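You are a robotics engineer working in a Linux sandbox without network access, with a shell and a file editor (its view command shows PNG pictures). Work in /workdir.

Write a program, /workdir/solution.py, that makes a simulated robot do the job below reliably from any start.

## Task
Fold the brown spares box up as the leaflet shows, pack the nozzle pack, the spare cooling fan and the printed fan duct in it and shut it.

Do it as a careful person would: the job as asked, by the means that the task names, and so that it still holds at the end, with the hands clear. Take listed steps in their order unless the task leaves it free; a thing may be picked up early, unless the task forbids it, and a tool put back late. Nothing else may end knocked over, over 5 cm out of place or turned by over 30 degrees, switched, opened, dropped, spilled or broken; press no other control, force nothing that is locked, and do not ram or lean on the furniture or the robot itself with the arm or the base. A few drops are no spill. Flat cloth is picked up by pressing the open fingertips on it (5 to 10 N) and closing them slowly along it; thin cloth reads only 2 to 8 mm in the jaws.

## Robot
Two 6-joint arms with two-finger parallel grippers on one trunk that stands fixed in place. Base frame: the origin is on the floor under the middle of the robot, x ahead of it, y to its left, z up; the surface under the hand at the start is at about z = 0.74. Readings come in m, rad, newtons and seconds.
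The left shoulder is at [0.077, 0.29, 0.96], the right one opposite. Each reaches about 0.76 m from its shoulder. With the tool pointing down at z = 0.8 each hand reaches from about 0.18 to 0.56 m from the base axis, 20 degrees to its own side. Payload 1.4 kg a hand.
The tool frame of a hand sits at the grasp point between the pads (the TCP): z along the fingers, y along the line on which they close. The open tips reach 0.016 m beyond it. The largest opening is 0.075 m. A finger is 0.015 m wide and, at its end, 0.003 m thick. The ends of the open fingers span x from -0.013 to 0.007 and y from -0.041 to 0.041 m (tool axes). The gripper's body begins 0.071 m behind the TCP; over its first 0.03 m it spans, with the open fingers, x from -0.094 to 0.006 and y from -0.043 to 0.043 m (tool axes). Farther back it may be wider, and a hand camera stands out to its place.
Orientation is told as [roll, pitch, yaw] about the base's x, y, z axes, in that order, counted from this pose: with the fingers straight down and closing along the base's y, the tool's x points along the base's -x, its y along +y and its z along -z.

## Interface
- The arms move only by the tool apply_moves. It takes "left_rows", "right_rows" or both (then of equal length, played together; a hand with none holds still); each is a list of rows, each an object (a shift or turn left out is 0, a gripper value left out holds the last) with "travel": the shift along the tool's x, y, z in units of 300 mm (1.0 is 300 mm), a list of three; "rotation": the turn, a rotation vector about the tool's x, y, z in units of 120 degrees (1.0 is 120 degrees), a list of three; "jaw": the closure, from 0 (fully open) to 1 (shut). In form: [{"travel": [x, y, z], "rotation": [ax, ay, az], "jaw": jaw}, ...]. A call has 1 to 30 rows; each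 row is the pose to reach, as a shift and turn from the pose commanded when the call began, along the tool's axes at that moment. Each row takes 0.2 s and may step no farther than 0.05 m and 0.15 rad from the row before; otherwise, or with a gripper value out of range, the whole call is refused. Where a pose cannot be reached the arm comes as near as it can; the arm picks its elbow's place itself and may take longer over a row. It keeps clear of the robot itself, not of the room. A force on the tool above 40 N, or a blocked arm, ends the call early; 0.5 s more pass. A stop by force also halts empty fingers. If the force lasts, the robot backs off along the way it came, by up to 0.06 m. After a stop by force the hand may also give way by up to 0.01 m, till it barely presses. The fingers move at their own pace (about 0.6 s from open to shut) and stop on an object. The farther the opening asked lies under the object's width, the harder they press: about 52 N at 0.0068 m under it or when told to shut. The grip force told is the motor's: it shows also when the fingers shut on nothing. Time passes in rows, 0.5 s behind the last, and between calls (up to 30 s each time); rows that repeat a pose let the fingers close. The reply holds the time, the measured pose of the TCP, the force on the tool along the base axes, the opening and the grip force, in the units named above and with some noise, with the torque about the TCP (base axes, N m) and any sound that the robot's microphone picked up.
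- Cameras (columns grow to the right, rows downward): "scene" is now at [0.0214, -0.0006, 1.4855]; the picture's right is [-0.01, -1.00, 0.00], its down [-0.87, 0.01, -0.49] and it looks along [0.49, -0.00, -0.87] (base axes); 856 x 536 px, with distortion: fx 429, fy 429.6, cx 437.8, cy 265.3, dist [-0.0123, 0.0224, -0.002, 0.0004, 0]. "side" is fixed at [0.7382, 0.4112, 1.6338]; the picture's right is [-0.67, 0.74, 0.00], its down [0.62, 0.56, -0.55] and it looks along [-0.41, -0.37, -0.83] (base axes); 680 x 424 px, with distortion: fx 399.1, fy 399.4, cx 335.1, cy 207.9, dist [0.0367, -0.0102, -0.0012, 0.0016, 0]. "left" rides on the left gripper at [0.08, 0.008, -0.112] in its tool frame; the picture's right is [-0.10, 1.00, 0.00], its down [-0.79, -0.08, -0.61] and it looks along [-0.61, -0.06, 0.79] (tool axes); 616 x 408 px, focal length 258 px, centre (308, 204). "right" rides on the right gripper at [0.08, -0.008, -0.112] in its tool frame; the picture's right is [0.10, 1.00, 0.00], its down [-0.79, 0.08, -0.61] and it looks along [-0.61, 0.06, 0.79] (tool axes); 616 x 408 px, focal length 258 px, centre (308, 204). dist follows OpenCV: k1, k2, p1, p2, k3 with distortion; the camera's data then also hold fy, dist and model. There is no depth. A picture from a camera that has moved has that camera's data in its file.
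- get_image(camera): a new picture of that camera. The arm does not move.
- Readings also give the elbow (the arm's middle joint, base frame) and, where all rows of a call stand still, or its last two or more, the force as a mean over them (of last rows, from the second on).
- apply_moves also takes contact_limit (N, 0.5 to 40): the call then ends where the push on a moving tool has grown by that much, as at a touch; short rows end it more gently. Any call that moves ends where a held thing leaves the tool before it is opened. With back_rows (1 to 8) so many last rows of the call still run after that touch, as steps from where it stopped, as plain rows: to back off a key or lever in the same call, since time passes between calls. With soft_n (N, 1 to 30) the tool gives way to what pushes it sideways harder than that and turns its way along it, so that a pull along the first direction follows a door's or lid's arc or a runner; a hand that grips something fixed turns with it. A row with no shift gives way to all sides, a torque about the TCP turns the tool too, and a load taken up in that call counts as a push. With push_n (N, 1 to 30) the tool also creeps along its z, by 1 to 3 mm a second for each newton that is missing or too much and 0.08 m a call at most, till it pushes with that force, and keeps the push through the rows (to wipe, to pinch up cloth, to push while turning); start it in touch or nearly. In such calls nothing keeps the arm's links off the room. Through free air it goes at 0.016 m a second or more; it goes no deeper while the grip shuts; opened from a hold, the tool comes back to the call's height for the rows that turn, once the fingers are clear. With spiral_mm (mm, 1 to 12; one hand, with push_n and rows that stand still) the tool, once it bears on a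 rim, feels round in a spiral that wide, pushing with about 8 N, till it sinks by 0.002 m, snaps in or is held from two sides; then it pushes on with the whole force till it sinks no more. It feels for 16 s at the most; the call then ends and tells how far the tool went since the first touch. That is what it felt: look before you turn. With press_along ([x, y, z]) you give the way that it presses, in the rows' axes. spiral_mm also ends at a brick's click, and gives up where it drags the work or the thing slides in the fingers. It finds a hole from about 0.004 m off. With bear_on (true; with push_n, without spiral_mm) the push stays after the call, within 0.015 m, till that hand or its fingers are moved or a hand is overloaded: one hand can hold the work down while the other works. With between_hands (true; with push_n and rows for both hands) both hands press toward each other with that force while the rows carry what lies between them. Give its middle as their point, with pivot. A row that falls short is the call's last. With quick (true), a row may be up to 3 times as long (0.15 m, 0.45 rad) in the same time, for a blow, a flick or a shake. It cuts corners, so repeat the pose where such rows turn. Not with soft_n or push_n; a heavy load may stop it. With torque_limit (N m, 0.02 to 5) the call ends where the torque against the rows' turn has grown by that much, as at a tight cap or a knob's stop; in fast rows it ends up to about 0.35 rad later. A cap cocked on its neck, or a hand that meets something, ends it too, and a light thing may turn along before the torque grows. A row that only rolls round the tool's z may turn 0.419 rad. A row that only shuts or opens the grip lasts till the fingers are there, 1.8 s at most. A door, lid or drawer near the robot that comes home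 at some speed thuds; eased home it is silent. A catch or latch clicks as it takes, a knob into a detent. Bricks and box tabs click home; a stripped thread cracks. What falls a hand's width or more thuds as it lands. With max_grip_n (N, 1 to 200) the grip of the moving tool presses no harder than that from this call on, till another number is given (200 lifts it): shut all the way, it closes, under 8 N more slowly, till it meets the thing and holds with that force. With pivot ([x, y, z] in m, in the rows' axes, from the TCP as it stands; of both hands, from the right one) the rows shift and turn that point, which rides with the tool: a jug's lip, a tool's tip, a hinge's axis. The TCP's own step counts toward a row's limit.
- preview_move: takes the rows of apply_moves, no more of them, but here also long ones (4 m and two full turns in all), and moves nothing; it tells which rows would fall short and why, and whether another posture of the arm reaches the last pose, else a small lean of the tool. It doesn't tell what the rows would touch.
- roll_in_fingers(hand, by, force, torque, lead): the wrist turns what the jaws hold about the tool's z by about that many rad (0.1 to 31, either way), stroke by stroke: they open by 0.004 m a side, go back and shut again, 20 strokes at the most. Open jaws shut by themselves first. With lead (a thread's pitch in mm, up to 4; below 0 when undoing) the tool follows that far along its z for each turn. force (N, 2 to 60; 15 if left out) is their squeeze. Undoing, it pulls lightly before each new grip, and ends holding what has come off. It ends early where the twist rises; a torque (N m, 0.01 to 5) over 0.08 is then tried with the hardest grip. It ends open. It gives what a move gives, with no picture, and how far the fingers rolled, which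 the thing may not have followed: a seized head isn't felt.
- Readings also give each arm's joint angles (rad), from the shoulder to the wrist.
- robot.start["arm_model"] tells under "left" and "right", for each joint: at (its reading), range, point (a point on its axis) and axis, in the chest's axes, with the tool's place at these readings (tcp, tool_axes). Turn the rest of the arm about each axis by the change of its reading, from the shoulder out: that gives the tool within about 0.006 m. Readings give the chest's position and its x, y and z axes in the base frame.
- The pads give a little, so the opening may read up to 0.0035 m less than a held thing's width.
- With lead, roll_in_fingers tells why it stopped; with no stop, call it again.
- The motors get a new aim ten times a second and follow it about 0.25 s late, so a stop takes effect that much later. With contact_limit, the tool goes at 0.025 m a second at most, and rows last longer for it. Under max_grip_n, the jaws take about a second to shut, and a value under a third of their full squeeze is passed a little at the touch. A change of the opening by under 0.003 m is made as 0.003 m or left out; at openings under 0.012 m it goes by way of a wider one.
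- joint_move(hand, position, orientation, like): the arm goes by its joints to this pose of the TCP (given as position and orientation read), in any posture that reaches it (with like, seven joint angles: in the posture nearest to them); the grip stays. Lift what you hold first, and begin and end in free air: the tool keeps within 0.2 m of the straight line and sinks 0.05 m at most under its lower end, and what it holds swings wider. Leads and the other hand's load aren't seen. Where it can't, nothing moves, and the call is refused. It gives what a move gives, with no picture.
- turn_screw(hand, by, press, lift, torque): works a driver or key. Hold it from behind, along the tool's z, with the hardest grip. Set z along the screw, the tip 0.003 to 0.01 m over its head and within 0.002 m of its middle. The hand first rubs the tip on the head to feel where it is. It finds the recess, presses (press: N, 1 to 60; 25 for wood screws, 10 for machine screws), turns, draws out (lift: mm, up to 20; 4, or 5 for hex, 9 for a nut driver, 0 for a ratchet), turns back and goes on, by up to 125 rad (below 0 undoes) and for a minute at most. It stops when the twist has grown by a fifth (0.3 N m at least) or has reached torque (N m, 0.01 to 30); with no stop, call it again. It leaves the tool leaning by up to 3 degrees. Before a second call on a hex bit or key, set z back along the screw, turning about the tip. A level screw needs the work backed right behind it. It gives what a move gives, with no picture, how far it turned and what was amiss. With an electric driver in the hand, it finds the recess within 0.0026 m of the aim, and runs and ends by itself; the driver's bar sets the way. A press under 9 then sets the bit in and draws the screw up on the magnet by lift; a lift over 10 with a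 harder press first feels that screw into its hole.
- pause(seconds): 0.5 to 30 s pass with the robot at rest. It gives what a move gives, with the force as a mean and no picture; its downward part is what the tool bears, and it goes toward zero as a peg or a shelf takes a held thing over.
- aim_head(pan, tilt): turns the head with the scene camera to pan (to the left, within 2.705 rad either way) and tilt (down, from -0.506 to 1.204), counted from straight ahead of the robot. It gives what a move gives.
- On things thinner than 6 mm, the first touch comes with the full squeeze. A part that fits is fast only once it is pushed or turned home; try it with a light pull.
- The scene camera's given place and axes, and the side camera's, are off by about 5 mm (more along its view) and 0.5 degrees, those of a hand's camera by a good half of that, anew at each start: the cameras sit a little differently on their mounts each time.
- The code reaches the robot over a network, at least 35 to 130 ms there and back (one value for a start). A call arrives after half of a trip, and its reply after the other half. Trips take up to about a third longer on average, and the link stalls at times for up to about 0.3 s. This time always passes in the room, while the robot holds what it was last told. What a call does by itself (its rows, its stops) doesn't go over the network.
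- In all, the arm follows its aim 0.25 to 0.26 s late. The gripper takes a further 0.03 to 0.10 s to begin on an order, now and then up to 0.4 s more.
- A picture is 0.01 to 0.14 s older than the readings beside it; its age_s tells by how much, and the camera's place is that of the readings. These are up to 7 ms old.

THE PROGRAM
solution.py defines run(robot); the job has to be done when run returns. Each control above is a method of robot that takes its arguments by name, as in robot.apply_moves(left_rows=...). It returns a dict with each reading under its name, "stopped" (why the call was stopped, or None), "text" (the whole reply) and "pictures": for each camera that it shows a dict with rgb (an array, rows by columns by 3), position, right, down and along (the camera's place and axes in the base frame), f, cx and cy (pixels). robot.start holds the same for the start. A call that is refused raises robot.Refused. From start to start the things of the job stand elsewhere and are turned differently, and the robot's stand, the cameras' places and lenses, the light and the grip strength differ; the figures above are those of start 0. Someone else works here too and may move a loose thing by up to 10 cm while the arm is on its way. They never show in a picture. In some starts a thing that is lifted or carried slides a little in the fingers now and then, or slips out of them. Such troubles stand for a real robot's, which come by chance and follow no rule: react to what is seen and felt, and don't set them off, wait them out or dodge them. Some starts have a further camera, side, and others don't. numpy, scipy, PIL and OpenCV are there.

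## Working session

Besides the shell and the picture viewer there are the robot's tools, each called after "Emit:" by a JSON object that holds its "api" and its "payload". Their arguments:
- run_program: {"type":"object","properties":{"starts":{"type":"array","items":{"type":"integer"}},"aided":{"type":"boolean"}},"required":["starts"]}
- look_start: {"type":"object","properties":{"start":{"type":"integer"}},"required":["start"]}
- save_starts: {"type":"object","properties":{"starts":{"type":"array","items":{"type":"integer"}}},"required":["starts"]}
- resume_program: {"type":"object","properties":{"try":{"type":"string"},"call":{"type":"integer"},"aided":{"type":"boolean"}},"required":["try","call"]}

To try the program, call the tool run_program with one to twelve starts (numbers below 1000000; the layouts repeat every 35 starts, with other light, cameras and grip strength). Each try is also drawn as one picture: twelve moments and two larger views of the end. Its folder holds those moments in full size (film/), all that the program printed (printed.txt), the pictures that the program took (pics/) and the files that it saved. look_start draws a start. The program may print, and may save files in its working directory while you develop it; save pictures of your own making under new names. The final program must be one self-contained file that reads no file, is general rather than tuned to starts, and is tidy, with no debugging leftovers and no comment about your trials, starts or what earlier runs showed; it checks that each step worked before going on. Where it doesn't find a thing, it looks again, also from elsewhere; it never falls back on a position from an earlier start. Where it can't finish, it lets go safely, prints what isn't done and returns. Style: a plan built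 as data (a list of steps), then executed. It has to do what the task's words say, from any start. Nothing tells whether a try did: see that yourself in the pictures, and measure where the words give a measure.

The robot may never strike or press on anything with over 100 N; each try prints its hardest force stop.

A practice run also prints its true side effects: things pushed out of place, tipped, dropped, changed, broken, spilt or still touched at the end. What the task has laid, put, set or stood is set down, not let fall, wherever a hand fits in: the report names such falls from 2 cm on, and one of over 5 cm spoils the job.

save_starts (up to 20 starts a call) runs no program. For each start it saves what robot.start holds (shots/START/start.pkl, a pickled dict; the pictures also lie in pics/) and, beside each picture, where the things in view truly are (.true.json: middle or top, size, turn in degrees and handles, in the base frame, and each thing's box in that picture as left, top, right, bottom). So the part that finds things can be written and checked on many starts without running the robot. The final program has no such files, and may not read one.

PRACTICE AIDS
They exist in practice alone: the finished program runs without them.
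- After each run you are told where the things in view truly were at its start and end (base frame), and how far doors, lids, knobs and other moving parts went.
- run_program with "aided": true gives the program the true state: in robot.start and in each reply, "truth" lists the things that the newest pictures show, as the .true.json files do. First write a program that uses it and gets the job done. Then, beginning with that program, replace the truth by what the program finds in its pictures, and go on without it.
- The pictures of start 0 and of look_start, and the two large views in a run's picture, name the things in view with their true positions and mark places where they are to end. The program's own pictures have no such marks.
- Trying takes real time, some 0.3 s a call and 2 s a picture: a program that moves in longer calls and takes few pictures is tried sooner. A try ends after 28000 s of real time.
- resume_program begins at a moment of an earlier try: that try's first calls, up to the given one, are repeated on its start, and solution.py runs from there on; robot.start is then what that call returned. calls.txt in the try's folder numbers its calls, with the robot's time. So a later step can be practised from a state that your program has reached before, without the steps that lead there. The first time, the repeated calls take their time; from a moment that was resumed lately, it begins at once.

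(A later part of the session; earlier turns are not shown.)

```bash
cd /workdir && cat src/50_rig.py src/90_plan.py src/99_run.py exp/_dev.py build.sh
```

```text
# ---------------------------------------------------------------- moving

class Pose:
    """A pose of the tool, told by the tip of one finger (-1, 1) or the middle between the tips (0)."""

    def __init__(self, tip, R, gap=OPEN, finger=0, force=(0, 0, 0), torque=(0, 0, 0)):
        self.tip, self.R, self.gap, self.finger = np.array(tip, float), R, gap, finger
        self.force, self.torque = np.array(force, float), np.array(torque, float)

    @property
    def point(self):
        return np.array([0.001, self.finger * max(self.gap, 0) / 2, REACH])

    @property
    def p(self):
        return self.tip - self.R @ self.point

    def changed(self, shift=(0, 0, 0), **changes):
        return Pose(**{**vars(self), "tip": self.tip + shift, **changes})

    def by(self, finger):
        """The same pose, told by another finger."""
        return self.changed(self.R[:, 1] * (finger - self.finger) * self.gap / 2, finger=finger)

    def toward(self, other, share):
        start = vars(self.by(other.finger))
        blend = {key: start[key] + (value - start[key]) * share for key, value in vars(other).items() if key != "R"}
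        return Pose(R=self.R @ turn(rotvec(self.R.T @ other.R) * share), **blend)


def tool_axes(fingers, camera=None, closing=None):
    """Tool axes from the fingers' direction and roughly where the camera sits or the jaws close."""
    z = unit(fingers)
    y = unit(np.cross(z, camera)) if closing is None else unit(closing - z * (z @ closing))
    return np.column_stack([np.cross(y, z), y, z])


DOWN = tool_axes(-Z, camera=-X)


class Rig:
    """The robot, moved by joint paths and by true poses."""

    def __init__(self, robot):
        self.robot = robot
        self.arms = {hand: Arm(hand, robot.start) for hand in HANDS}
        self.belief, self.room = Belief(self.arms), Room(self.arms)
        self.goal = {hand: self.here(hand) for hand in HANDS}
        self.gains = {name: white_balance(picture) for name, picture in robot.start["pictures"].items()}
        self.heard = ""

    @property
    def box(self):
        return self.belief.box

    def here(self, hand):
        arm = self.arms[hand]
        p, R = arm.pose()
        return Pose(p + R @ (0.001, 0, REACH), R, arm.gap)

    def take(self, reply):
        for arm in self.arms.values():
            arm.read(reply)
        self.heard += " ".join(line for line in reply["text"].splitlines() if line.startswith("heard"))
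        return reply

    def play(self, paths, **options):
        """Run through joint paths {hand: [(readings, gap), ...]}, a row for each entry."""
        while any(paths.values()):
            paths = {hand: self.paced(hand, path) for hand, path in paths.items()}
            count = max(len(path) for path in paths.values())
            paths = {hand: path + path[-1:] * (count - len(path)) for hand, path in paths.items()}
            rows = {hand + "_rows": self.arms[hand].rows(path[:30]) for hand, path in paths.items()}
            reply = self.take(self.robot.apply_moves(**rows, **options))
            short = re.search(r"\(row (\d+):.*short by", reply["text"])
            if reply["stopped"] and not short:
                for hand, arm in self.arms.items():
                    arm.aim_here()
                    arm.adrift, self.goal[hand] = True, self.here(hand)
                raise (Slipped if "left the tool" in reply["stopped"] else Setback)(reply["stopped"])
            if short:
                for hand in paths:
                    arm = self.arms[hand]
                    arm.wanted, arm.aim, arm.aim_pose = arm.aims[min(int(short[1]), len(arm.aims)) - 1]
                    arm.adrift, self.goal[hand] = True, self.here(hand)
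                raise Setback("a move fell short")
            paths = {hand: path[30:] for hand, path in paths.items()}

    def paced(self, hand, path):
        """The path with rows put in wherever a step would be too long."""
        arm, out = self.arms[hand], []
        last, last_pose = arm.wanted, arm.chain(arm.wanted)
        for q, gap in path:
            p, R = arm.chain(q)[:2]
            count = int(max(norm(p - last_pose[0]) / 0.036, norm(rotvec(last_pose[1].T @ R)) / 0.11,
                            abs(q - last).max() / 0.14)) + 1
            out += [(last + (q - last) * k / count, gap) for k in range(1, count + 1)]
            last, last_pose = q, (p, R)
        return out

    def joint_path(self, hand, poses):
        arm, path = self.arms[hand], []
        q = arm.q
        for pose in poses:
            q, short = arm.solve(pose.p, pose.R, q)
            if short > 0.03:
                raise Setback(f"the {hand} arm does not reach")
            aim = q + arm.straining(q, pose.tip, pose.force, pose.torque)
            path.append((np.clip(aim, arm.limits[0] + 0.01, arm.limits[1] - 0.01), pose.gap))
        return path

    def follow(self, step=0.008, squeeze=200, bite=0.0, **routes):
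        """Take each hand through its poses in straight lines, by about step (m) a row.

        The jaws aim bite (m) under the poses' gap, and press with squeeze (N) at most.
        """
        routes = {hand: [self.goal[hand]] + (r if isinstance(r, list) else [r]) for hand, r in routes.items()}
        legs = max(len(r) for r in routes.values())
        routes = {hand: r + r[-1:] * (legs - len(r)) for hand, r in routes.items()}
        dense = {hand: [] for hand in routes}
        for k in range(legs - 1):
            count = int(max(max(norm(a.p - b.p), 0.06 * norm(rotvec(a.R.T @ b.R)), abs(a.gap - b.gap) / 2,
                                norm(a.force - b.force) * step / 4) / step
                            for a, b in (r[k:k + 2] for r in routes.values()))) + 1
            for hand, r in routes.items():
                dense[hand] += [r[k].toward(r[k + 1], (j + 1) / count) for j in range(count)]
        paths = {hand: self.joint_path(hand, poses) for hand, poses in dense.items()}
        self.goal.update({hand: r[-1] for hand, r in routes.items()})
        self.play({hand: [(q, gap - bite) for q, gap in path] for hand, path in paths.items()}, max_grip_n=squeeze)

    def persist(self, hand, pose, step, rows=1):
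        """Go to the pose even though what the fingers touch gives way meanwhile."""
        for _ in range(3):
            with suppress(Slipped):
                return self.follow(step, **{hand: [pose] * rows})

    def insist(self, hand, pose, most, step=0.005, **grip):
        """Go to the pose against a resistance of up to `most` N; returns how far it is missed."""
        force = self.goal[hand].force
        for _ in range(4):
            self.follow(step, **grip, **{hand: pose.changed(force=force)})
            miss = pose.tip - self.here(hand).by(pose.finger).tip
            if norm(miss) < 0.002 or norm(force) > 0.99 * most:
                break
            force = force + 0.8 * self.arms[hand].stiffness(pose.tip) @ miss
            force *= min(1, most / norm(force))
        return miss

    def wait(self, seconds):
        self.take(self.robot.pause(seconds=seconds))

    def swing(self, hand, postures, gap):
        """Go by the joints through these postures."""
        path, last = [], self.arms[hand].wanted
        for q in postures:
            count = int(abs(q - last).max() / 0.1) + 1
            path += [(last + (q - last) * k / count, gap) for k in range(1, count + 1)]
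            last = q
        self.play({hand: path})
        self.goal[hand] = self.here(hand)

    def other_balls(self, hand):
        other = self.arms[OTHER[hand]]
        return balls(other, other.q, other.gap)

    def posture(self, hand, pose, within=0.001):
        """Readings that reach the pose, or None."""
        arm = self.arms[hand]
        bearing = np.arctan2(*(pose.p - arm.points[0])[1::-1])
        for seed in (arm.q, arm.facing(bearing)):
            q, short = arm.solve(pose.p, pose.R, seed)
            if short < within:
                return q
        return None

    def bears(self, hand, q, pose):
        """Whether the arm can be aimed as far beyond the posture as the pose's force needs."""
        arm = self.arms[hand]
        if not pose.force.any():
            return True
        strain = arm.straining(q, pose.tip, pose.force, pose.torque)
        room = block_distance(balls(arm, q + strain, pose.gap), *TRUNK) - RADII
        return abs(strain).max() < 0.44 and room.min() > 0.005

    def rehearse(self, hand, poses, touching=NAMES):
        """Postures for as many of the poses as the arm can go through, and its least margin up to each.

        The hand may touch the panels named in touching, and those that lie flat.
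        """
        arm, q = self.arms[hand], self.posture(hand, poses[0])
        postures, margins, touching = [], [1.0], [*touching, *self.box.flat()]
        for pose in poses if q is not None else ():
            before = q
            q, short = arm.solve(pose.p, pose.R, q)
            margin = min((q - arm.limits[0]).min(), (arm.limits[1] - q).min(), (q[2] - 0.15) / 2,
                         30 * self.room.clearance(hand, q, pose.gap),
                         0.06 + 20 * (self.box.distance(balls(arm, q, pose.gap), touching) - RADII).min())
            if short > 0.001 or abs(q - before).max() > 1.2 or margin < 0.06 or not self.bears(hand, q, pose):
                break
            postures.append(q)
            margins.append(min(margin, margins[-1]))
        return postures, margins[1:]

    def ease(self, hand, poses, touching=NAMES):
        """The least margin with which an arm goes through all these poses, 0 if it cannot."""
        postures, margins = self.rehearse(hand, poses, touching)
        return margins[-1] if len(postures) == len(poses) else 0.0

    def go(self, hand, pose):
        """Bring the hand to the pose through free air."""
        q = self.posture(hand, pose, 0.01)
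        if q is None:
            raise Setback(f"the {hand} arm does not reach")
        self.go_to_posture(hand, q, pose.gap)
        self.goal[hand] = pose

    def go_to_posture(self, hand, q, gap):
        arm = self.arms[hand]
        way = self.room.route(hand, arm.wanted, q, max(gap, arm.gap), self.box, self.other_balls(hand))
        self.swing(hand, way, gap)
        if arm.adrift:
            p, R = arm.aim_pose
            angles = Rotation.from_matrix(R @ np.diag([-1.0, 1.0, -1.0])).as_euler("xyz")
            self.take(self.robot.joint_move(hand=hand, position=p.tolist(), orientation=angles.tolist(),
                                            like=np.insert(arm.aim, 2, 0).tolist()))
            arm.adrift = False

    def look(self, name, guesses=(lambda: None,), suspects=()):
        """Take in a picture of the box; one that does not bear out where the box should be changes nothing."""
        camera, belief = self.picture(name), self.belief
        before = belief.snapshot()
        edges = belief.see_best(camera, name, guesses, self.room.hides)
        if name in HANDS:
            edges = belief.mend(belief.reseat(edges, name, self.room.hides), name, self.room.hides, suspects)
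        fits = edges.fits()
        seen_log(self,name,before,edges,fits)
        if fits.sum() < max(25, 0.45 * len(fits)):
            belief.go_back(before)
            raise Setback("the box is not as it was thought to be")
        return camera

    def gauge(self, hand, name, low, high):
        """Look how far a crease stands, which should be somewhere from low to high."""
        angles = np.linspace(high, low, int((high - low) / 18) + 2)
        self.look(hand, [partial(self.belief.expect, 8, **{name: angle}) for angle in angles], [name])
        return self.box[name]

    def picture(self, name):
        camera = Camera(self.robot.get_image(camera=name)["pictures"][name], self.gains[name])
        if name in HANDS:
            arm = self.arms[name]
            R = camera.R @ arm.eye_axes.T
            p, _, points, axes = arm.chain(arm.q)
            crept = np.r_[camera.p - R @ arm.eye - arm.told[0], rotvec(R @ arm.told[1].T)]
            arm.q = arm.q + np.linalg.lstsq(arm.jacobian(p, points, axes), crept, rcond=0.02)[0]
            arm.told = camera.p - R @ arm.eye, R
            self.belief.fade_play(name)
        self.belief.set_camera(camera, name)
        camera.mark_robot(self.room.hides)
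        return camera


# ---------------------------------------------------------------- the job

class Job(Packer):

    def raise_side(self, hand, name):
        self.raise_panel(hand, name, 49.2, 89, 84, beyond=6, places=(0, 20, -20))

    def raise_first_side(self, hand):
        handy = self.arms[hand].points[0] + 0.38 * X
        nearer = min(("sideL", "sideR"), key=lambda name: norm(Crease(self.box, name).origin - handy) - self.box[name])
        self.raise_panel(hand, nearer, 49.2, 89, 60, beyond=6, places=(0, 25, -25))

    def crease_inner_wall(self):
        self.raise_panel("left", "inner", 46.8, 52, 45, (3, 41), 0, places=(0, -15, 15, -30, 30))

    def curl_inner_wall(self):
        for _ in range(4):
            if self.box["inner"] > 85:
                return
            self.pinch("left", "inner", 46.8, 170, [53], range(-20, 21, 5), 30)
            self.gauge("left", "inner", 50, 93)
        raise Setback("the inner wall does not curl")

    def raise_front_wall(self):
        for _ in range(6):
            start = self.box["front"]
            if start > 47:
                return
            inset = np.interp(start, (0, 26, 33), (12, 16, 22))
            peak = self.pinch("left", "front", 56, 89, [inset], (-20, -25, -15, -30), 50)
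            self.belief.expect(6, top=self.box["top"], inner=self.box["inner"])
            self.gauge("left", "front", start, rest_angle(peak))
        raise Setback("the front wall does not stay up")

    def lock_roll(self):
        if self.box["front"] < 84:
            self.pin("left", [(0, 100, 1.4), (0, 150, 1.4), (-40, 150, 1.4)], 10, (15, 0))
            self.staple("right")
            self.press_ridge("left")
            self.park("right")
            self.view()
            self.belief.loosen(0.006, 2)
            self.look("left", [partial(self.belief.expect, 1.5, front=90, top=90, inner=90),
                               partial(self.belief.expect, 6, front=54, top=35, inner=83)])
        if self.box["front"] < 84:
            raise Setback("the tabs are not in their slots")
        self.belief.lock("front", "top", "inner", "sideL", "sideR", "fearL", "fearR")

    def card_outside(self, camera):
        """The area (m2) over which card shows beyond the outline of the shut box."""
        view = TopView(camera, self.box.at(0, 0, 50), (0.125, 0.11), 0.001, self.room.hides)
        covered = self.box.folded(**SHUT).cast(camera.p, view.points.reshape(-1, 3))[0] >= 0
        covered = cv2.dilate(covered.reshape(view.seen.shape).astype(np.uint8), view.brush(0.004)) > 0
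        beneath = camera.p + (view.points - camera.p) * (camera.p[2] - TABLE) / (camera.p - view.middle)[2]
        wood = block_distance(beneath, *self.room.blocks["board"]) < 0.025
        return (view.seen & view.shows_card() & ~covered & ~wood).sum() * view.pitch ** 2

    def shut_lid(self):
        if self.box["back"] + self.box["lid"] < 165:
            self.sweep("left", 66)
            self.tuck_flap("right")
        self.park("left")
        self.view("right")
        self.belief.loosen(0.008, 3)
        outside = self.card_outside(self.look("right", [partial(self.belief.expect, 2, **SHUT)]))
        log('  outside',round(outside*1e6),fm([self.box['back'],self.box['lid']]))
        if outside > 0.0003:
            self.belief.unsettle("back", "lid")
            raise Setback("the lid is not shut with its wings and flap inside")
        self.park()

    def let_go(self):
        """Take both hands off the work and out of the way; a spare in the fingers stays there."""
        if self.carrying and self.arms["right"].gap < 0.012:
            self.carrying = None
        for hand in HANDS:
            here = self.here(hand)
            gap = 0.0 if self.carrying and hand == "right" else min(here.gap + 0.015, OPEN)
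            free = here.changed(0.003 * Z, gap=gap)
            with suppress(Setback):
                self.follow(0.004, HOLD, **{hand: [free] * 3 + [free.changed(-0.04 * free.R[:, 2]), above(free, 0.07)]
                                            if here.tip[2] < TABLE + 0.2 else free})
        self.park()

    def recover(self):
        self.let_go()
        self.refind_box()
        self.search("leaflet or the board", self.find_surroundings)
        for name in SPARES:
            if name in self.stowed:
                self.note_spare(name, self.box.at(*self.stowed[name][0]), self.box.yaw + self.stowed[name][1])
            elif not (self.carrying and self.carrying[0] == name):
                self.search(name, partial(self.find_spare, name, reach=0.45))
        if self.lane and self.box["lid"] < 50:
            if abs(self.box.yaw) > 12 or norm(self.box_course()[-1].p - self.box.p) > 0.04:
                self.lay_box("left", *self.lane)
                self.park("left")

    def give_up(self):
        with suppress(Setback, self.robot.Refused):
            if self.carrying:
                self.set_spare_down("right", partial(self.halts, "right"))
        with suppress(Setback, self.robot.Refused):
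            self.let_go()


PLAN = [
    ("find the things", Job.survey),
    ("gauge the left arm", Job.calibrate, "left"),
    ("look again", Job.survey),
    ("raise one side", Job.raise_first_side, "left"),
    ("lay the box ready", Job.lay_box, "left", 0.108, 0.21),
    ("clear the way", Job.park, "left"),
    ("gauge the right arm", Job.calibrate, "right"),
    ("raise the near side", Job.raise_side, "left", "sideL"),
    ("raise the far side", Job.raise_side, "left", "sideR"),
    ("crease the inner wall", Job.crease_inner_wall),
    ("draw the box near", Job.lay_box, "left", 0.075, 0.21),
    *[("fold an ear in", Job.fold_ear, "left", ear) for ear in ("fearL", "fearR", "bearR", "bearL")],
    ("curl the inner wall", Job.curl_inner_wall),
    ("raise the front wall", Job.raise_front_wall),
    ("lay the box between the arms", Job.lay_box, "left", 0.105, 0.14),
    ("roll the front wall over till its tabs click", Job.lock_roll),
    ("crease the flap", Job.raise_panel, "left", "flap", 39.8, 55, 49),
    *[("fold a wing in", partial(Job.raise_panel, beyond=3, places=(0, 10, -10)), "left", wing, 40.5, 95, 90)
      for wing in ("wingL", "wingR")],
    ("lift the lid", Job.lift_lid, "left"),
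    ("stand the back wall up", Job.stand_lid, "left"),
    ("clear the way", Job.park, "left"),
    *[("pack the " + name, Job.pack, "right", name) for name in BERTHS],
    ("shut the lid", Job.shut_lid),
]


def carry_out(job, label, action, *arguments):
    """Take one step of the plan, starting anew from a fresh look after a setback; returns whether it worked."""
    for attempt in range(5):
        try:
            if attempt:
                job.recover()
            action(job, *arguments)
            return True
        except (Setback, job.robot.Refused) as setback:
            print(f"{label}: {setback}")
            setback_log(job,setback)
    return False


def run(robot):
    job = Job(robot)
    for done, step in enumerate(PLAN):
        if not carry_out(job, *step):
            job.give_up()
            print("Not done: " + "; ".join(label for label, *_ in PLAN[done:]))
            return
    print("The box is folded, packed and shut.")


# ================================================================ DEV HARNESS
import os, pickle, time, traceback
TRUTH={'left side':'sideL','right side':'sideR','left front ear':'fearL','right front ear':'fearR','left back ear':'bearL','right back ear':'bearR','front wall':'front','wall top':'top','inner wall':'inner','back wall':'back','lid':'lid','left lid wing':'wingL','right lid wing':'wingR','lid flap':'flap','':'box','nozzle pack':'pack','spare cooling fan':'fan','printed fan duct':'duct'}
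def log(*a):
    with open('log.txt','a') as f: print(*a,file=f)
SHOWN={}
def fm(v,k=1,d=0): return ','.join(f'{x*k:.{d}f}' for x in np.ravel(v))
class Spy:
    def __init__(s,robot):
        s.r=robot; s.start=robot.start; s.Refused=robot.Refused; s.n=0; s.truth={}; s.fresh={}; s.note(robot.start); s.t=0; s.hook=None
    def note(s,r):
        s.t=r.get('t',0) or getattr(s,'t',0); s.reply=r
        if 'truth' in r:
            s.fresh={}
            for t in r['truth']:
                n=TRUTH.get(t['name'].replace('brown spares box','').strip())
                if n: s.truth[n]=s.fresh[n]=t
        return r
    def __getattr__(s,name):
        def call(**k):
            s.n+=1; r=s.note(getattr(s.r,name)(**k))
            ex=[l for l in r.get('text','').split('\n') if l and not l.startswith(('stops so','left_','right_','t:','chest','head','left joints','right joints'))]
            if ex and name!='get_image': log('    >>',s.n,' '.join(ex)[:200])
            return r
        return call
def plain(rig):
    B=rig.belief
    return dict(n=rig.robot.n,box=(B.box.p,B.box.R,B.box.angles),scene=B.scene,P=B.P,seen=B.seen_at,locked=B.locked,blocks=rig.room.blocks,truth=rig.robot.truth,
        arms={h:dict(vars(a)) for h,a in rig.arms.items()},goal={h:dict(vars(g)) for h,g in rig.goal.items()},extra={k:v for k,v in vars(rig).items() if k not in ('robot','arms','belief','room','goal')})
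def mark(rig,name):
    pickle.dump(plain(rig),open(f'mark_{name}.pkl','wb')); log(f'== mark {name} call {rig.robot.n} t={rig.robot.t:.0f}')
def restore(robot,path):
    import glob
    run,name=path.split(':'); d=pickle.load(open((glob.glob(f'/workdir/runs/{run}')+glob.glob(f'/workdir/runs/{run}_*'))[0]+f'/mark_{name}.pkl','rb'))
    rig=TOP.__new__(TOP); rig.robot=robot; robot.n=d['n']; robot.truth={**d['truth'],**robot.truth}; rig.arms={}; rig.goal={}
    for h in HANDS:
        a=Arm.__new__(Arm); a.adrift=False; vars(a).update(d['arms'][h]); rig.arms[h]=a
        rig.goal[h]=Pose(**{k:v for k,v in d['goal'][h].items() if k!='point'})
    B=rig.belief=Belief(rig.arms); B.box=Box(*d['box']); B.scene=d['scene']; B.P=d['P']; B.seen_at=d['seen']; B.locked=d.get('locked',[])
    rig.room=Room(rig.arms); rig.room.blocks=d['blocks']; rig.heard=''; rig.table_edge=0.2; rig.glance=None; rig.spares={}; rig.tried=[]; rig.stowed={}; rig.lane=None; rig.carrying=None; vars(rig).update(d['extra'])
    return rig
def show(rig,tag='',hands=''):
    s=rig.robot; b=rig.box; o=f'{s.n:3d} {tag}'
    for h in hands:
        h={'l':'left','r':'right'}[h]; a=rig.arms[h]; g=rig.goal[h]; me=rig.here(h).by(g.finger)
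        o+=f" {h[0]}:{fm(b.R.T@(me.tip-b.p),1e3)} e {fm(b.R.T@(me.tip-g.tip),1e3)} dR {fm(np.degrees(b.R.T@rotvec(me.R@g.R.T)))} F {fm(b.R.T@a.force)} g{a.gap*1e3:.0f}/{a.grip:.0f} |"
    t=s.fresh.get('box')
    if t: o+=f" box {fm(b.R.T@(np.array(t['centre'])-b.p),1e3)} y{t['yaw']-b.yaw:.0f} t{t['tilt']}"
    ch=[(n,t['now']) for n,t in s.fresh.items() if 'now' in t and abs(t['now']-SHOWN.get(n,0))>1.5]; SHOWN.update(ch)
    log(o,' '.join(f"{n}={v:.0f}" for n,v in ch))
def beliefs(rig):
    log('    belief',' '.join(f"{n}={rig.box[n]:.0f}±{rig.belief.spread(n):.0f}" for n in NAMES[1:] if abs(rig.box[n])>.7 or rig.belief.spread(n)>1))
def cheat(rig,spread=2):
    rig.belief.expect(spread,**{n:t['now'] for n,t in rig.robot.fresh.items() if 'now' in t and (abs(t['now'])>.5 or abs(rig.box[n])>.5)})
def overlay(rig,name,edges,ok):
    im=edges.camera.image.astype(np.uint8)[...,::-1].copy()
    for (u,v),k in zip(edges.uv,ok): cv2.circle(im,(int(u*8),int(v*8)),6,(0,255,0) if k else (0,0,255),-1,cv2.LINE_AA,3)
    os.makedirs('ov',exist_ok=True); cv2.imwrite(f'ov/{rig.robot.n:03d}_{name}.png',im)
def peek(rig,name):
    if name in HANDS: a=rig.box.R.T@(rig.here(name).tip-rig.box.p)
    e,ok=rig.look(name); overlay(rig,name,e,ok)
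    d=fm(rig.box.R.T@(rig.here(name).tip-rig.box.p)-a,1e3,1) if name in HANDS else ''
    log(f'    look {rig.robot.n} {name} {ok.sum()}/{len(ok)} {d}')
def snap(rig,name='scene'): rig.robot.get_image(camera=name)
def runner(f,state=None):
    def run(robot):
        spy=Spy(robot); rig=restore(spy,state) if state else TOP(spy)
        try: f(rig)
        except Exception as e:
            log('EXC',repr(e),' < '.join(f'{x.name}:{x.lineno}' for x in traceback.extract_tb(e.__traceback__)[:0:-1])); show(rig,'end','lr'); snap(rig)
    return run
def dev_start(rig):
    """truth-aided start: place the box, calibrate both hands"""
    t=rig.robot.truth['box']; rig.belief.place(*t['centre'][:2],t['yaw'],0.002,0.6)
    rig.room.blocks['leaflet']=(np.array([t['centre'][0]+0.28,t['centre'][1]+.05,TABLE+.13]),np.eye(3),np.array([.08,.22,.135]))
    for h in HANDS: rig.belief.see_fingers(Camera(rig.robot.start['pictures'][h]),h)
def park(rig,h):
    a=rig.arms[h]; s=1 if h=='left' else -1
    rig.go(h,Pose([0.30,s*0.48,0.98],tool_axes(-Z,camera=np.array([-1,-s*.6,0]))))
def calibrate(rig,h,views):
    for (x,y,z),yaw,tilt in views:
        R=rig.box.R@about(Z,yaw)@about(X,tilt[0])@about(Y,tilt[1])@tool_axes(-Z,camera=-X)
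        try: rig.go(h,Pose(rig.box.at(x,y,z),R))
        except Setback as e: log('   skip',e); continue
        peek(rig,h)
def remark(rig):
    rig.room.blocks['leaflet']=leaflet_block(0.569,0.162,8.5)
    for a in rig.arms.values():
        if not hasattr(a,'wanted'): a.wanted=a.aim; a.lead=np.zeros(6)
def trace(tag,rig,hands=''):
    show(rig,tag,hands if hands=="lr" else hands[:1])
def seen_log(rig,name,before,e,ok):
    overlay(rig,name,e,ok); T=rig.robot.fresh; d=''
    if name in HANDS:
        now=rig.belief.snapshot(); a=rig.box.R.T@(rig.here(name).tip-rig.box.p); rig.belief.shift_from(before,np.zeros(STATES))
        d=fm(a-rig.box.R.T@(rig.here(name).tip-rig.box.p),1e3); rig.belief.shift_from(now,np.zeros(STATES))
    w=getattr(rig,'tried',None) and rig.tried[-1][0]; m=e.panel==INDEX.get(w or 'base'); d+=f' [{ok[m].sum()}/{m.sum()}]' if w and len(m) else ''
    log(f'    look {rig.robot.n} {name[0]} {ok.sum()}/{len(ok)} {d}',' '.join(f"{n}={rig.box[n]:.0f}/{T[n]['now']:.0f}" for n in NAMES[1:] if n in T and abs(rig.box[n]-T[n]['now'])>6.5))
def peek(rig,name): return rig.look(name)
_wait=Rig.wait
def _w(rig,t):
    _wait(rig,t)
    if getattr(rig,'check_aim',0):
        for h,a in rig.arms.items():
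            p,R,pts,ax=a.chain(a.q); J=a.jacobian(p,pts,ax); w=np.r_[a.force,rig.robot.reply[h+'_ft_torque']]
            log('   aim',h,fm(a.aim-a.q,1e3),'est',fm(-J.T@w/SERVO,1e3),'tip err',fm((J@(a.aim-a.q+J.T@w/SERVO))[:3],1e3,1))
Rig.wait=_w
TOP=Job
def setback_log(rig,e):
    log('!! SETBACK',str(e)[:90],' < '.join(f'{x.name}' for x in traceback.extract_tb(e.__traceback__)[:0:-1])); show(rig,'at','lr'); rig.robot.fails=getattr(rig.robot,'__dict__').get('fails',0)+1
    if rig.robot.fails>MAXFAIL: raise RuntimeError('too many setbacks')
MAXFAIL=5
def steps(rig,first=0,last=99):
    for k,step in list(enumerate(PLAN))[first:last+1]:
        log(f'-- {k} {step[0]} @{rig.robot.n}')
        if not carry_out(rig,*step): log('GAVE UP'); snap(rig); return
        mark(rig,str(k))
    log('ALL DONE')
#!/bin/bash
# build.sh [exp file]: solution.py = src/* (+ dev harness + experiment)
cd /workdir; if [ -n "$1" ]; then cat $(ls src/*.py | grep -v 99_) exp/_dev.py "$1" > solution.py; else cat src/*.py > solution.py; fi
python3 -m py_compile solution.py
```

```bash
cd /workdir && cat src/70_pack.py src/55_survey.py src/47_find.py
```

```text
# ---------------------------------------------------------------- packing

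# Place on the box's floor (mm), and the yaws in the box that suit each spare.
BERTHS = {FAN: ((31, 35), (0, 90, 180, 270)), DUCT: ((-31, 35), (0, 90, 180, 270)), PACK: ((0, -23), (0, 180))}
HOLD = 12             # newtons with which a spare is gripped


def grip_on(name, foot, yaw, side, pitch, play=0.0, skew=0.0):
    """The fingertips at a spare's foot, closing along its y (side 0, 180) or its x (side 90, 270)."""
    width = np.ptp(SPARES[name], axis=0)[0 if side % 180 else 1]
    if name == DUCT and side % 180:
        foot, width = foot + about(Z, yaw) @ (0, 0.014, 0), 0.028
    R = about(Z, yaw + side + skew) @ about(Y, pitch) @ DOWN
    return Pose(foot + 0.006 * sin(abs(pitch)) * Z, R, min(width + play, OPEN))


def above(pose, height=0.06):
    return pose.changed(height * (Z - 0.4 * pose.R[:, 2]))


class Packer(Folder):
    """Puts the spares in the box."""

    def berths(self, name):
        """Where in the box a spare is to lie: at its own place, or the nearest one that is free."""
        wanted, yaws = BERTHS[name]
        outline = SPARES[name][SPARES[name][:, 2] == 0] * 1000
        rim = np.vstack([outline, (outline + np.roll(outline, 1, 0)) / 2, [[0, 0, 0]]])

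        def cost(place):
            points = np.array([self.box.at(*point) for point in rim + (*place, 8)])
            room = min([0.01] + [block_distance(points, *self.room.blocks[other]).min() for other in self.stowed])
            return norm(np.subtract(place, wanted)) / 1000 - 20 * room

        place = min([wanted, *product(range(-35, 36, 7), range(-23, 36, 6))], key=cost)
        return [(self.box.at(*place, 1.4), self.box.yaw + yaw) for yaw in yaws]

    def halts(self, hand):
        """Free places within easy reach where a spare can be set down to be gripped anew."""
        shoulder, places = self.arms[hand].points[0], []
        for radius, bearing in product((0.42, 0.47, 0.37), range(-15, 46, 6)):
            foot = self.ground(shoulder + about(Z, bearing * -np.sign(shoulder[1])) @ X * radius)
            rim = foot + 0.045 * np.array([(cos(a), sin(a), 0.1) for a in range(0, 360, 45)])
            level = all(self.ground(point)[2] == foot[2] for point in rim) and rim[:, 0].min() > self.table_edge
            room = [block_distance(foot, *block) for key, block in self.room.blocks.items() if key != "board"]
            if level and min(self.box.distance(foot), *room) > 0.06:
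                places += [(foot, bearing * -np.sign(shoulder[1]) + yaw) for yaw in range(0, 360, 90)]
        return places[:16]

    def best_setting(self, hand, name, side, pitch, places):
        """How well, where among places and at what pitch a spare gripped in this way can be set down."""
        def worth(way):
            pose = grip_on(name, *places[way[0]], side, way[1], 0.008)
            ease = self.ease(hand, [above(pose, 0.07), pose.changed(0.006 * Z)], ())
            return min(ease, 0.2) + 1 - (way[1] - pitch) / 60 if ease else 0

        way = max(product(range(len(places)), (pitch, pitch + 12)), key=worth)
        return worth(way), *way

    def plan_move(self, hand, name, places, skews=(0,)):
        """Side, pitch and skew of the grip that takes a spare to one of the places most easily, or None."""
        ways = []
        for side, pitch, skew in product((0, 90, 180, 270), (-15, -30, -45, -52), skews):
            pose = grip_on(name, *self.spares[name], side, pitch, 0.024, skew)
            ease = self.ease(hand, [above(pose), pose.changed(0.006 * Z)], ())
            setting = ease and self.best_setting(hand, name, side, pitch, places)[0]
            if setting:
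                narrow = name == DUCT and side % 180
                ways.append((min(ease, 0.2) + setting + pitch / 400 - abs(skew) / 200 + 0.05 * bool(narrow), side, pitch, skew))
        log('  move',name,fm(max(ways),1,2) if ways else None)
        return max(ways)[1:] if ways else None

    def sight(self, hand, name, near):
        """Find a spare by the hand's camera, one in the box from high above; returns how much higher it seems."""
        inside = self.box.distance(near) < 0.01
        if inside:
            self.view(hand)
        camera = self.look(hand) if inside else self.picture(hand)
        if not self.find_spare(name, camera, near, 0.14, 0.001):
            raise Setback(f"the {name} is not where it should be")
        return 0.0 if inside else self.range_spare(name, camera)

    def take_spare(self, hand, name):
        """Grip a spare and lift it."""
        for _ in range(4):
            self.room.blocks.pop(name, None)
            grip = self.plan_move(hand, name, self.berths(name))
            grip = grip or self.plan_move(hand, name, self.halts(hand), (0, 20, -20))
            if not grip:
                raise Setback(f"the {hand} arm does not reach the {name}")
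            (side, pitch, skew), (foot, yaw) = grip, self.spares[name]
            self.go(hand, above(grip_on(name, foot, yaw, side, pitch, 0.05, skew)))
            rise = self.sight(hand, name, foot)
            found, turned = self.spares[name][0], (self.spares[name][1] - yaw + ALIKE[name] / 2) % ALIKE[name] - ALIKE[name] / 2
            if norm(found - foot) < 0.025 and abs(turned) < 20:
                break
        else:
            raise Setback(f"the {name} does not stay in one place")
        self.room.blocks.pop(name)
        pose = partial(grip_on, name, found + 0.7 * rise * Z, yaw + turned, side, pitch, skew=skew)
        self.go(hand, above(pose(0.026)))
        self.follow(0.005, **{hand: [above(pose(0.026), 0.03), pose(0.026).changed(0.004 * Z), pose(0.026).changed(-0.001 * Z)]})
        trace('down',self,hand)
        self.follow(0.003, HOLD, 0.02, **{hand: [pose(-0.008)] * 4})
        self.carrying = name, side, pitch
        trace('shut',self,hand)
        self.follow(0.006, HOLD, 0.02, **{hand: [pose(-0.008).changed(0.015 * Z), above(pose(-0.008))]})
        trace('lifted',self,hand)

    def set_spare_down(self, hand, find_places):
        """Set the spare in the fingers down at one of the places that find_places gives, if the arm can."""
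        (name, side, pitch), places = self.carrying, find_places()
        worth, choice, pitch = self.best_setting(hand, name, side, pitch, places)
        if not worth:
            return False

        def pose(play):
            return grip_on(name, *places[choice], side, pitch, play)

        self.go(hand, above(pose(0), 0.07).changed(gap=0.0))
        if self.box.distance(pose(0).tip) < 0.01:
            self.room.laden = hand
            try:
                self.look(hand)
            finally:
                self.room.laden = None
            places = find_places()
        if self.arms[hand].gap < 0.012:
            raise Slipped(f"the {name} has left the fingers")
        self.follow(0.005, HOLD, 0.02, **{hand: [above(pose(-0.008), 0.065)]
                                          + [pose(-0.008).changed(z * Z) for z in (0.025, 0.006, -0.002)]})
        trace('set',self,hand)
        loose, self.carrying = pose(0).changed(gap=min(self.arms[hand].gap + 0.01, OPEN)), None
        self.follow(0.002, **{hand: [loose] * 3})
        self.follow(0.005, **{hand: [above(loose, 0.02), above(loose, 0.07)]})
        self.note_spare(name, *places[choice])
        trace('off',self,hand)
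        return True

    def packed(self, name):
        """Whether a spare lies in the box, clear of where the wings and the flap will be."""
        foot, yaw = self.spares[name]
        corners = (SPARES[name] @ about(Z, yaw).T + foot - self.box.p) @ self.box.R
        if abs(corners[:, 0]).max() < 0.076 and corners[:, 1].min() > -0.057 and corners[:, 1].max() < 0.072:
            self.stowed[name] = np.r_[(foot - self.box.p) @ self.box.R[:, :2] * 1000, 1.4], yaw - self.box.yaw
        return name in self.stowed

    def pack(self, hand, name):
        for _ in range(3):
            if not self.carrying:
                if self.packed(name):
                    return
                self.take_spare(hand, name)
            if not any(self.set_spare_down(hand, places) for places in (partial(self.berths, name), partial(self.halts, hand))):
                raise Setback(f"the {hand} arm finds no place for the {name}")
            self.sight(hand, name, self.spares[name][0])
        if not self.packed(name):
            raise Setback(f"the {name} is not in the box")


# ---------------------------------------------------------------- getting ready

GLANCES = ((0.1, 1.0), (0.5, 1.0), (-0.4, 1.0), (0.1, 0.75))      # pan and tilt of the head
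SHUT = dict(back=88, lid=93, flap=86, wingL=99, wingR=99)
LID_CHOICES = [dict(back=88, lid=93, flap=86), dict(back=87, lid=83, flap=55), dict(back=85, lid=65, flap=60),
               *[dict(back=back, lid=lid, flap=60) for back in (50, 68, 85) for lid in (20, 45)],
               *[dict(back=back, lid=0, flap=60) for back in (0, 16, 32, 48)]]
FOLD_CHOICES = [LID_CHOICES,
                [dict(front=front, top=35, inner=83) for front in (54, 70)] + [dict(front=54, top=2, inner=93)]
                 + [dict(front=90, top=90, inner=90)],
                *[[{name: angle} for angle in range(0, 101, 16)] for name in NAMES[1:]]]
BLANK_MIDDLE = (0, 50, 0)


class Surveyor(Rig):
    """Finds the things on the table."""

    def __init__(self, robot):
        super().__init__(robot)
        self.table_edge, self.glance, self.spares = 0.0, None, {}
        self.stowed = {}          # place (mm) and yaw in the box of each spare that is packed
        self.carrying = None      # name of the spare in the right hand, with the side and pitch of the grip
        for hand in HANDS:
            self.belief.see_fingers(Camera(robot.start["pictures"][hand]), hand)

    def park(self, *hands):
        for hand in hands or HANDS:
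            side = 1 if hand == "left" else -1
            R = tool_axes(-Z, camera=np.array([-1, -0.6 * side, 0]))
            self.go(hand, Pose((0.30, side * 0.48, 0.98), R, 0.0 if self.carrying and hand == "right" else OPEN))

    def search(self, what, find):
        """Turn the head from glance to glance till find succeeds on its picture."""
        for glance in sorted(GLANCES, key=lambda g: g != self.glance):
            if glance != self.glance:
                self.take(self.robot.aim_head(pan=glance[0], tilt=glance[1]))
                self.belief.forget_scene()
                self.glance = glance
            if find(self.picture("scene")):
                return
        raise Setback(f"the {what} is not to be seen")

    def find_box(self, camera):
        near = self.box.p
        view = TopView(camera, (near[0], near[1], TABLE), (0.3, 0.5), 0.004, self.room.hides)
        if "board" in self.room.blocks:
            view.seen &= block_distance(view.points, *self.room.blocks["board"]) > 0.006
        panels = [(self.box.corners(name) - near) @ self.box.R for name in NAMES]
        for most, enough in ((40, 0.7), (180, 0.4))[not self.box.angles.any():]:
            yaws = round(self.box.yaw) + np.arange(-most, most, 4)
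            fit, foot, yaw = view.find(view.shows_card(), panels, yaws, 0.016, view.points[..., 0] > self.table_edge)
            log('  box',f'{fit:.2f}',fm(foot,1e3),yaw)
            if fit > enough:
                break
        if fit > 0.4:
            self.belief.place(foot[0], foot[1], yaw)
        return fit > 0.4

    def find_surroundings(self, camera):
        view = TopView(camera, (0.5, 0.0, TABLE), (0.4, 0.65), 0.004, self.room.hides)
        mat = view.points[view.shows_mat()]
        self.table_edge = (np.percentile(mat[:, 0], 1) if len(mat) > 500 else self.box.p[0] - 0.1) - 0.017
        contrast, leaflet = find_leaflet(camera, self.box.p, self.room.hides)
        view.seen &= self.box.distance(view.points) > 0.008
        fit, foot, yaw = view.find(view.warmth > 0.13, [BOARD], range(0, 180, 3), 0.012,
                                   view.points[..., 0] > self.table_edge)
        log('  room',f'{contrast:.3f}',fm(leaflet,1,3),f'board {fit:.2f}',fm(foot,1e3),yaw,f'edge {self.table_edge:.3f}')
        self.room.blocks.update(leaflet=leaflet_block(*leaflet), board=block_round(BOARD, foot, yaw))
        return contrast > 0.04 and fit > 0.45

    def ground(self, place):
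        """The point of the board or else the table under this place."""
        on_board = block_distance(np.r_[place[:2], TABLE + 0.004], *self.room.blocks["board"]) < 0
        return np.r_[place[:2], TABLE + BOARD[:, 2].max() * on_board]

    def hides_spares(self, eye, points):
        share = np.minimum(self.box.cast(eye, points)[1], 1)
        return self.room.hides(eye, points) | (eye[2] + share * (points[:, 2] - eye[2]) > TABLE + 0.03)

    def match_spare(self, name, camera, middle, reach, pitch, yaws):
        view = TopView(camera, middle, reach, pitch, self.hides_spares)
        return view.find(view.shows(name), [SPARES[name]], yaws, 0.008, view.points[..., 0] > self.table_edge)

    def find_spare(self, name, camera, near=None, reach=0.3, pitch=0.002):
        near = self.room.blocks["board"][0] if near is None else near
        fit, foot, yaw = self.match_spare(name, camera, self.ground(near), reach, pitch, range(0, ALIKE[name], 4))
        log('  spare',name,f'{fit:.2f}',fm(foot,1e3),yaw)
        if fit > 0.45:
            self.note_spare(name, self.ground(foot), yaw)
        return fit > 0.45

    def range_spare(self, name, camera):
        """Correct the place of a spare by its size in the picture; returns how much higher it seems than it is."""
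        (foot, yaw), matches = self.spares[name], []
        for rise in np.arange(-0.016, 0.021, 0.004):
            middle = foot + (camera.p - foot) * rise / (camera.p - foot)[2]
            fit, place, turned = self.match_spare(name, camera, middle, 0.1, 0.001, yaw + np.arange(-8, 9, 4))
            matches.append((fit - 100 * rise ** 2, rise, place, turned))
        log('  range',fm([m[0] for m in matches],100),fm(max(matches)[2],1e3),max(matches)[3])
        _, rise, place, turned = max(matches)
        self.note_spare(name, place - rise * Z, turned)
        return rise

    def note_spare(self, name, foot, yaw):
        self.spares[name], self.room.blocks[name] = (foot, yaw), block_round(SPARES[name], foot, yaw)

    def survey(self):
        self.park()
        self.search("box", self.find_box)
        self.look("scene")
        self.search("leaflet, the board or a spare", lambda camera: self.find_surroundings(camera)
                    and all([self.find_spare(name, camera) for name in SPARES]))

    def view(self, hand="left"):
        """Bring a hand's camera to where it overlooks the whole box."""
        middle = self.box.at(0, 70, 0)
        toward = unit((middle - self.arms[hand].points[0]) * (1, 1, 0))
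        poses = [Pose(middle + height * Z - back * toward, about(Z, np.degrees(np.arcsin(toward[1]))) @ about(Y, pitch) @ DOWN)
                 for back in (0.06, 0.12, 0.18, 0.24) for height, pitch in ((0.25, 0), (0.22, 0), (0.19, 0), (0.2, -15))]
        self.go(hand, max(poses, key=lambda pose: min(self.ease(hand, [pose], ()), 0.12)))

    def refind_box(self):
        """Find the box anew after something unforeseen, with the angles of the creases that were being bent."""
        self.search("box", self.find_box)
        unsure = [choices for choices in FOLD_CHOICES if self.belief.spread(next(iter(choices[0]))) > 20]
        self.belief.loosen(0, 0, 5)
        self.belief.distrust_arms()
        self.view()
        for choices in unsure[:1]:
            self.look("left", [partial(self.belief.expect, 8, **choice) for choice in choices])
        self.look("left")
        self.park("left")

    def calibrate(self, hand):
        """Look at the blank from several sides, which shows how this arm's readings err."""
        side = 1 if hand == "left" else -1
        middle = self.box.at(*BLANK_MIDDLE) + (0.03 if hand == "left" else -0.13) * Y
        views = [((0, 0, 0.15), 0, 0, -15), ((0, 0.06, 0.09), 30, 25, -10), ((0.02, -0.08, 0.07), -30, -25, -10),
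                 ((-0.03, 0, 0.06), -80, 0, -20), ((0, 0.04, 0.05), -20, -25, -25), ((-0.05, 0.05, 0.07), -50, 15, -30)]
        seen = 0
        for shift, yaw, roll, pitch in views:
            R = about(Z, side * yaw) @ about(X, side * roll) @ about(Y, pitch) @ DOWN
            for nearer in (0, 0.05, 0.1):
                pose = Pose(middle + np.array(shift) * (1, side, 1), R)
                pose = pose.changed(nearer * unit((self.arms[hand].points[0] - middle) * (1, 1, 0)))
                if self.ease(hand, [pose]) > 0.1:
                    self.go(hand, pose)
                    self.look(hand)
                    seen += 1
                    break
        self.park(hand)
        if seen < 3:
            raise Setback(f"the {hand} arm does not reach the box")


# ---------------------------------------------------------------- finding things

def prism(outline, heights):
    """Corners (m) of an upright solid on this outline (mm)."""
    foot = np.c_[outline, np.zeros(len(outline))]
    return np.vstack([foot, foot + np.outer(np.broadcast_to(heights, len(foot)), Z)]) / 1000


def cuboid(length, width, height):
    return prism(whole([(length / 2, -width / 2), (length / 2, width / 2)]), height)


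BOARD = cuboid(120, 290, 9)
PACK, FAN, DUCT = "nozzle pack", "cooling fan", "fan duct"
SPARES = {PACK: cuboid(58, 38, 18), FAN: cuboid(40, 40, 20),
          DUCT: prism(whole([(21, -22), (14, 8), (14, 22)]), (5, 20, 20, 20, 20, 5))}
ALIKE = {PACK: 180, FAN: 90, DUCT: 360}       # degrees of turn after which a spare looks the same


def block_round(solid, foot, yaw):
    return foot + Z * solid[:, 2].max() / 2, about(Z, yaw), np.ptp(solid, axis=0) / 2


class TopView:
    """A picture laid flat on a level plane, round a middle point."""

    def __init__(self, camera, middle, reach, pitch, hidden):
        self.eye, self.middle, self.pitch = camera.p, np.array(middle, float), pitch
        xs, ys = (np.arange(-r, r, pitch) for r in np.broadcast_to(reach, 2))
        self.points = middle + np.stack(np.broadcast_arrays(xs[:, None], ys, 0.0), -1)
        self.rgb = camera.colours(camera.project(self.points))
        covered = [hidden(camera.p, rows.reshape(-1, 3)) for rows in np.array_split(self.points, 8)]
        self.seen = camera.sees(self.points) & ~np.concatenate(covered).reshape(self.rgb.shape[:2])
        self.warmth, self.light = warmth(self.rgb), self.rgb.sum(-1)

    def brush(self, radius):
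        return cv2.getStructuringElement(cv2.MORPH_ELLIPSE, (2 * int(radius / self.pitch) + 1,) * 2)

    def shows_card(self):
        return (self.warmth > 0.13) & (self.warmth < 0.45)

    def shows_mat(self):
        red, green, blue = np.moveaxis(self.rgb, -1, 0)
        return self.seen & (green > 1.25 * red + 4) & (green > 1.05 * blue)

    def shows(self, spare):
        """Where the colours of a spare are: the duct is orange, the fan black, the pack blue round a white label."""
        red, green, blue = np.moveaxis(self.rgb, -1, 0)
        usual = np.percentile(self.light[self.seen], 60) if self.seen.any() else 0
        bluish = self.seen & (blue > 1.35 * red + 8) & (blue > 1.1 * green)
        if spare == DUCT:
            return self.warmth > 0.46
        if spare == FAN:
            shown = self.seen & (self.light < 0.42 * usual) & ~bluish & (abs(self.warmth) < 0.3)
        else:
            label = ((self.light > 1.2 * usual) & (self.warmth < 0.12)).astype(np.uint8)
            _, patches, sizes, _ = cv2.connectedComponentsWithStats(label)
            label = (label > 0) & (sizes[patches, cv2.CC_STAT_AREA] * self.pitch ** 2 < 0.002)
            flank = (self.light < 0.3 * usual) & (self.warmth < 0.04) & ~self.shows_mat()
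            blue = cv2.morphologyEx(bluish.astype(np.uint8), cv2.MORPH_CLOSE, self.brush(0.005))
            for outline in cv2.findContours(blue, cv2.RETR_EXTERNAL, cv2.CHAIN_APPROX_SIMPLE)[0]:
                cv2.fillConvexPoly(blue, cv2.convexHull(outline), 1)
            near, beside = (cv2.dilate(blue, self.brush(radius)) > 0 for radius in (0.03, 0.012))
            shown = (blue > 0) | self.seen & (label & near | flank & beside)
        return cv2.morphologyEx(shown.astype(np.uint8), cv2.MORPH_CLOSE, self.brush(0.012)) > 0

    def find(self, shown, solids, yaws, band, allowed=True):
        """Where a thing of these solids covers what is shown best, with none of it in a band around.

        Returns the fit (1 at best), the thing's foot and its yaw.
        """
        def shadow(points):
            rays = points + self.middle - self.eye
            return (self.eye - self.middle + rays * (self.middle - self.eye)[2] / rays[:, 2:])[:, 1::-1] / self.pitch

        best = -1, self.middle, 0
        for yaw in yaws:
            outlines = [shadow(solid @ about(Z, yaw).T) for solid in solids]
            half = int(abs(np.vstack(outlines)).max() + band / self.pitch) + 2
            inside = np.zeros((2 * half + 1,) * 2, np.uint8)
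            for outline in outlines:
                cv2.fillConvexPoly(inside, cv2.convexHull(np.int32((outline + half) * 16)), 1, shift=4)
            around = cv2.dilate(inside, self.brush(band)) - inside
            pattern = (inside / inside.sum() - around / around.sum()).astype(np.float32) / 2
            evidence = np.pad(np.where(shown, 1, -1) * self.seen, half).astype(np.float32)
            fit = np.where(allowed, cv2.matchTemplate(evidence, pattern, cv2.TM_CCORR), -1)
            if fit.max() > best[0]:
                peak = self.points.reshape(-1, 3)[fit.argmax()]
                plateau = (fit > fit.max() - 0.005) & (norm(self.points - peak) < 0.01)
                best = fit.max(), self.points[plateau].mean(0), yaw
        return best


def find_leaflet(camera, near, hidden):
    """Contrast of the best-fitting leaflet outline, and the middle and yaw of its foot."""
    shares = np.linspace(-0.9, 0.9, 12)[:, None]
    sides = [(Y, Z), (Y, -Z), (Z, Y), (Z, -Y)]
    border = np.vstack([(shares * along + out) * LEAFLET_SIZE / 2 for along, out in sides])
    outward = np.repeat([out for _, out in sides], len(shares), 0)
    best = 0, (near[0] + 0.2, near[1], 0.0)
    for step, counts, offset in ((0.012, (12, 20, 8), 0.012), (0.004, (5, 5, 5), 0.005)):
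        (x, y, yaw), best = best[1], (0, best[1])
        dx, dy, turns = (np.arange(-n, n + 1) * step for n in counts)
        shifts = np.array(list(product(dx, dy, [0])))
        for turned in yaw + 330 * turns:
            middle, axes, _ = leaflet_block(x, y, turned)
            inside, outside = (camera.colours(camera.project(middle + shifts[:, None] + rim @ axes.T))[..., 0]
                               for rim in (border - offset * outward, border + offset * outward))
            contrast = np.clip((inside - outside) / (inside + outside + 20), -0.1, 0.12)
            score = (contrast * ~hidden(camera.p, middle + border @ axes.T)).mean(1)
            if score.max() > best[0]:
                best = score.max(), (*(shifts[score.argmax(), :2] + (x, y)), turned)
    return best
```

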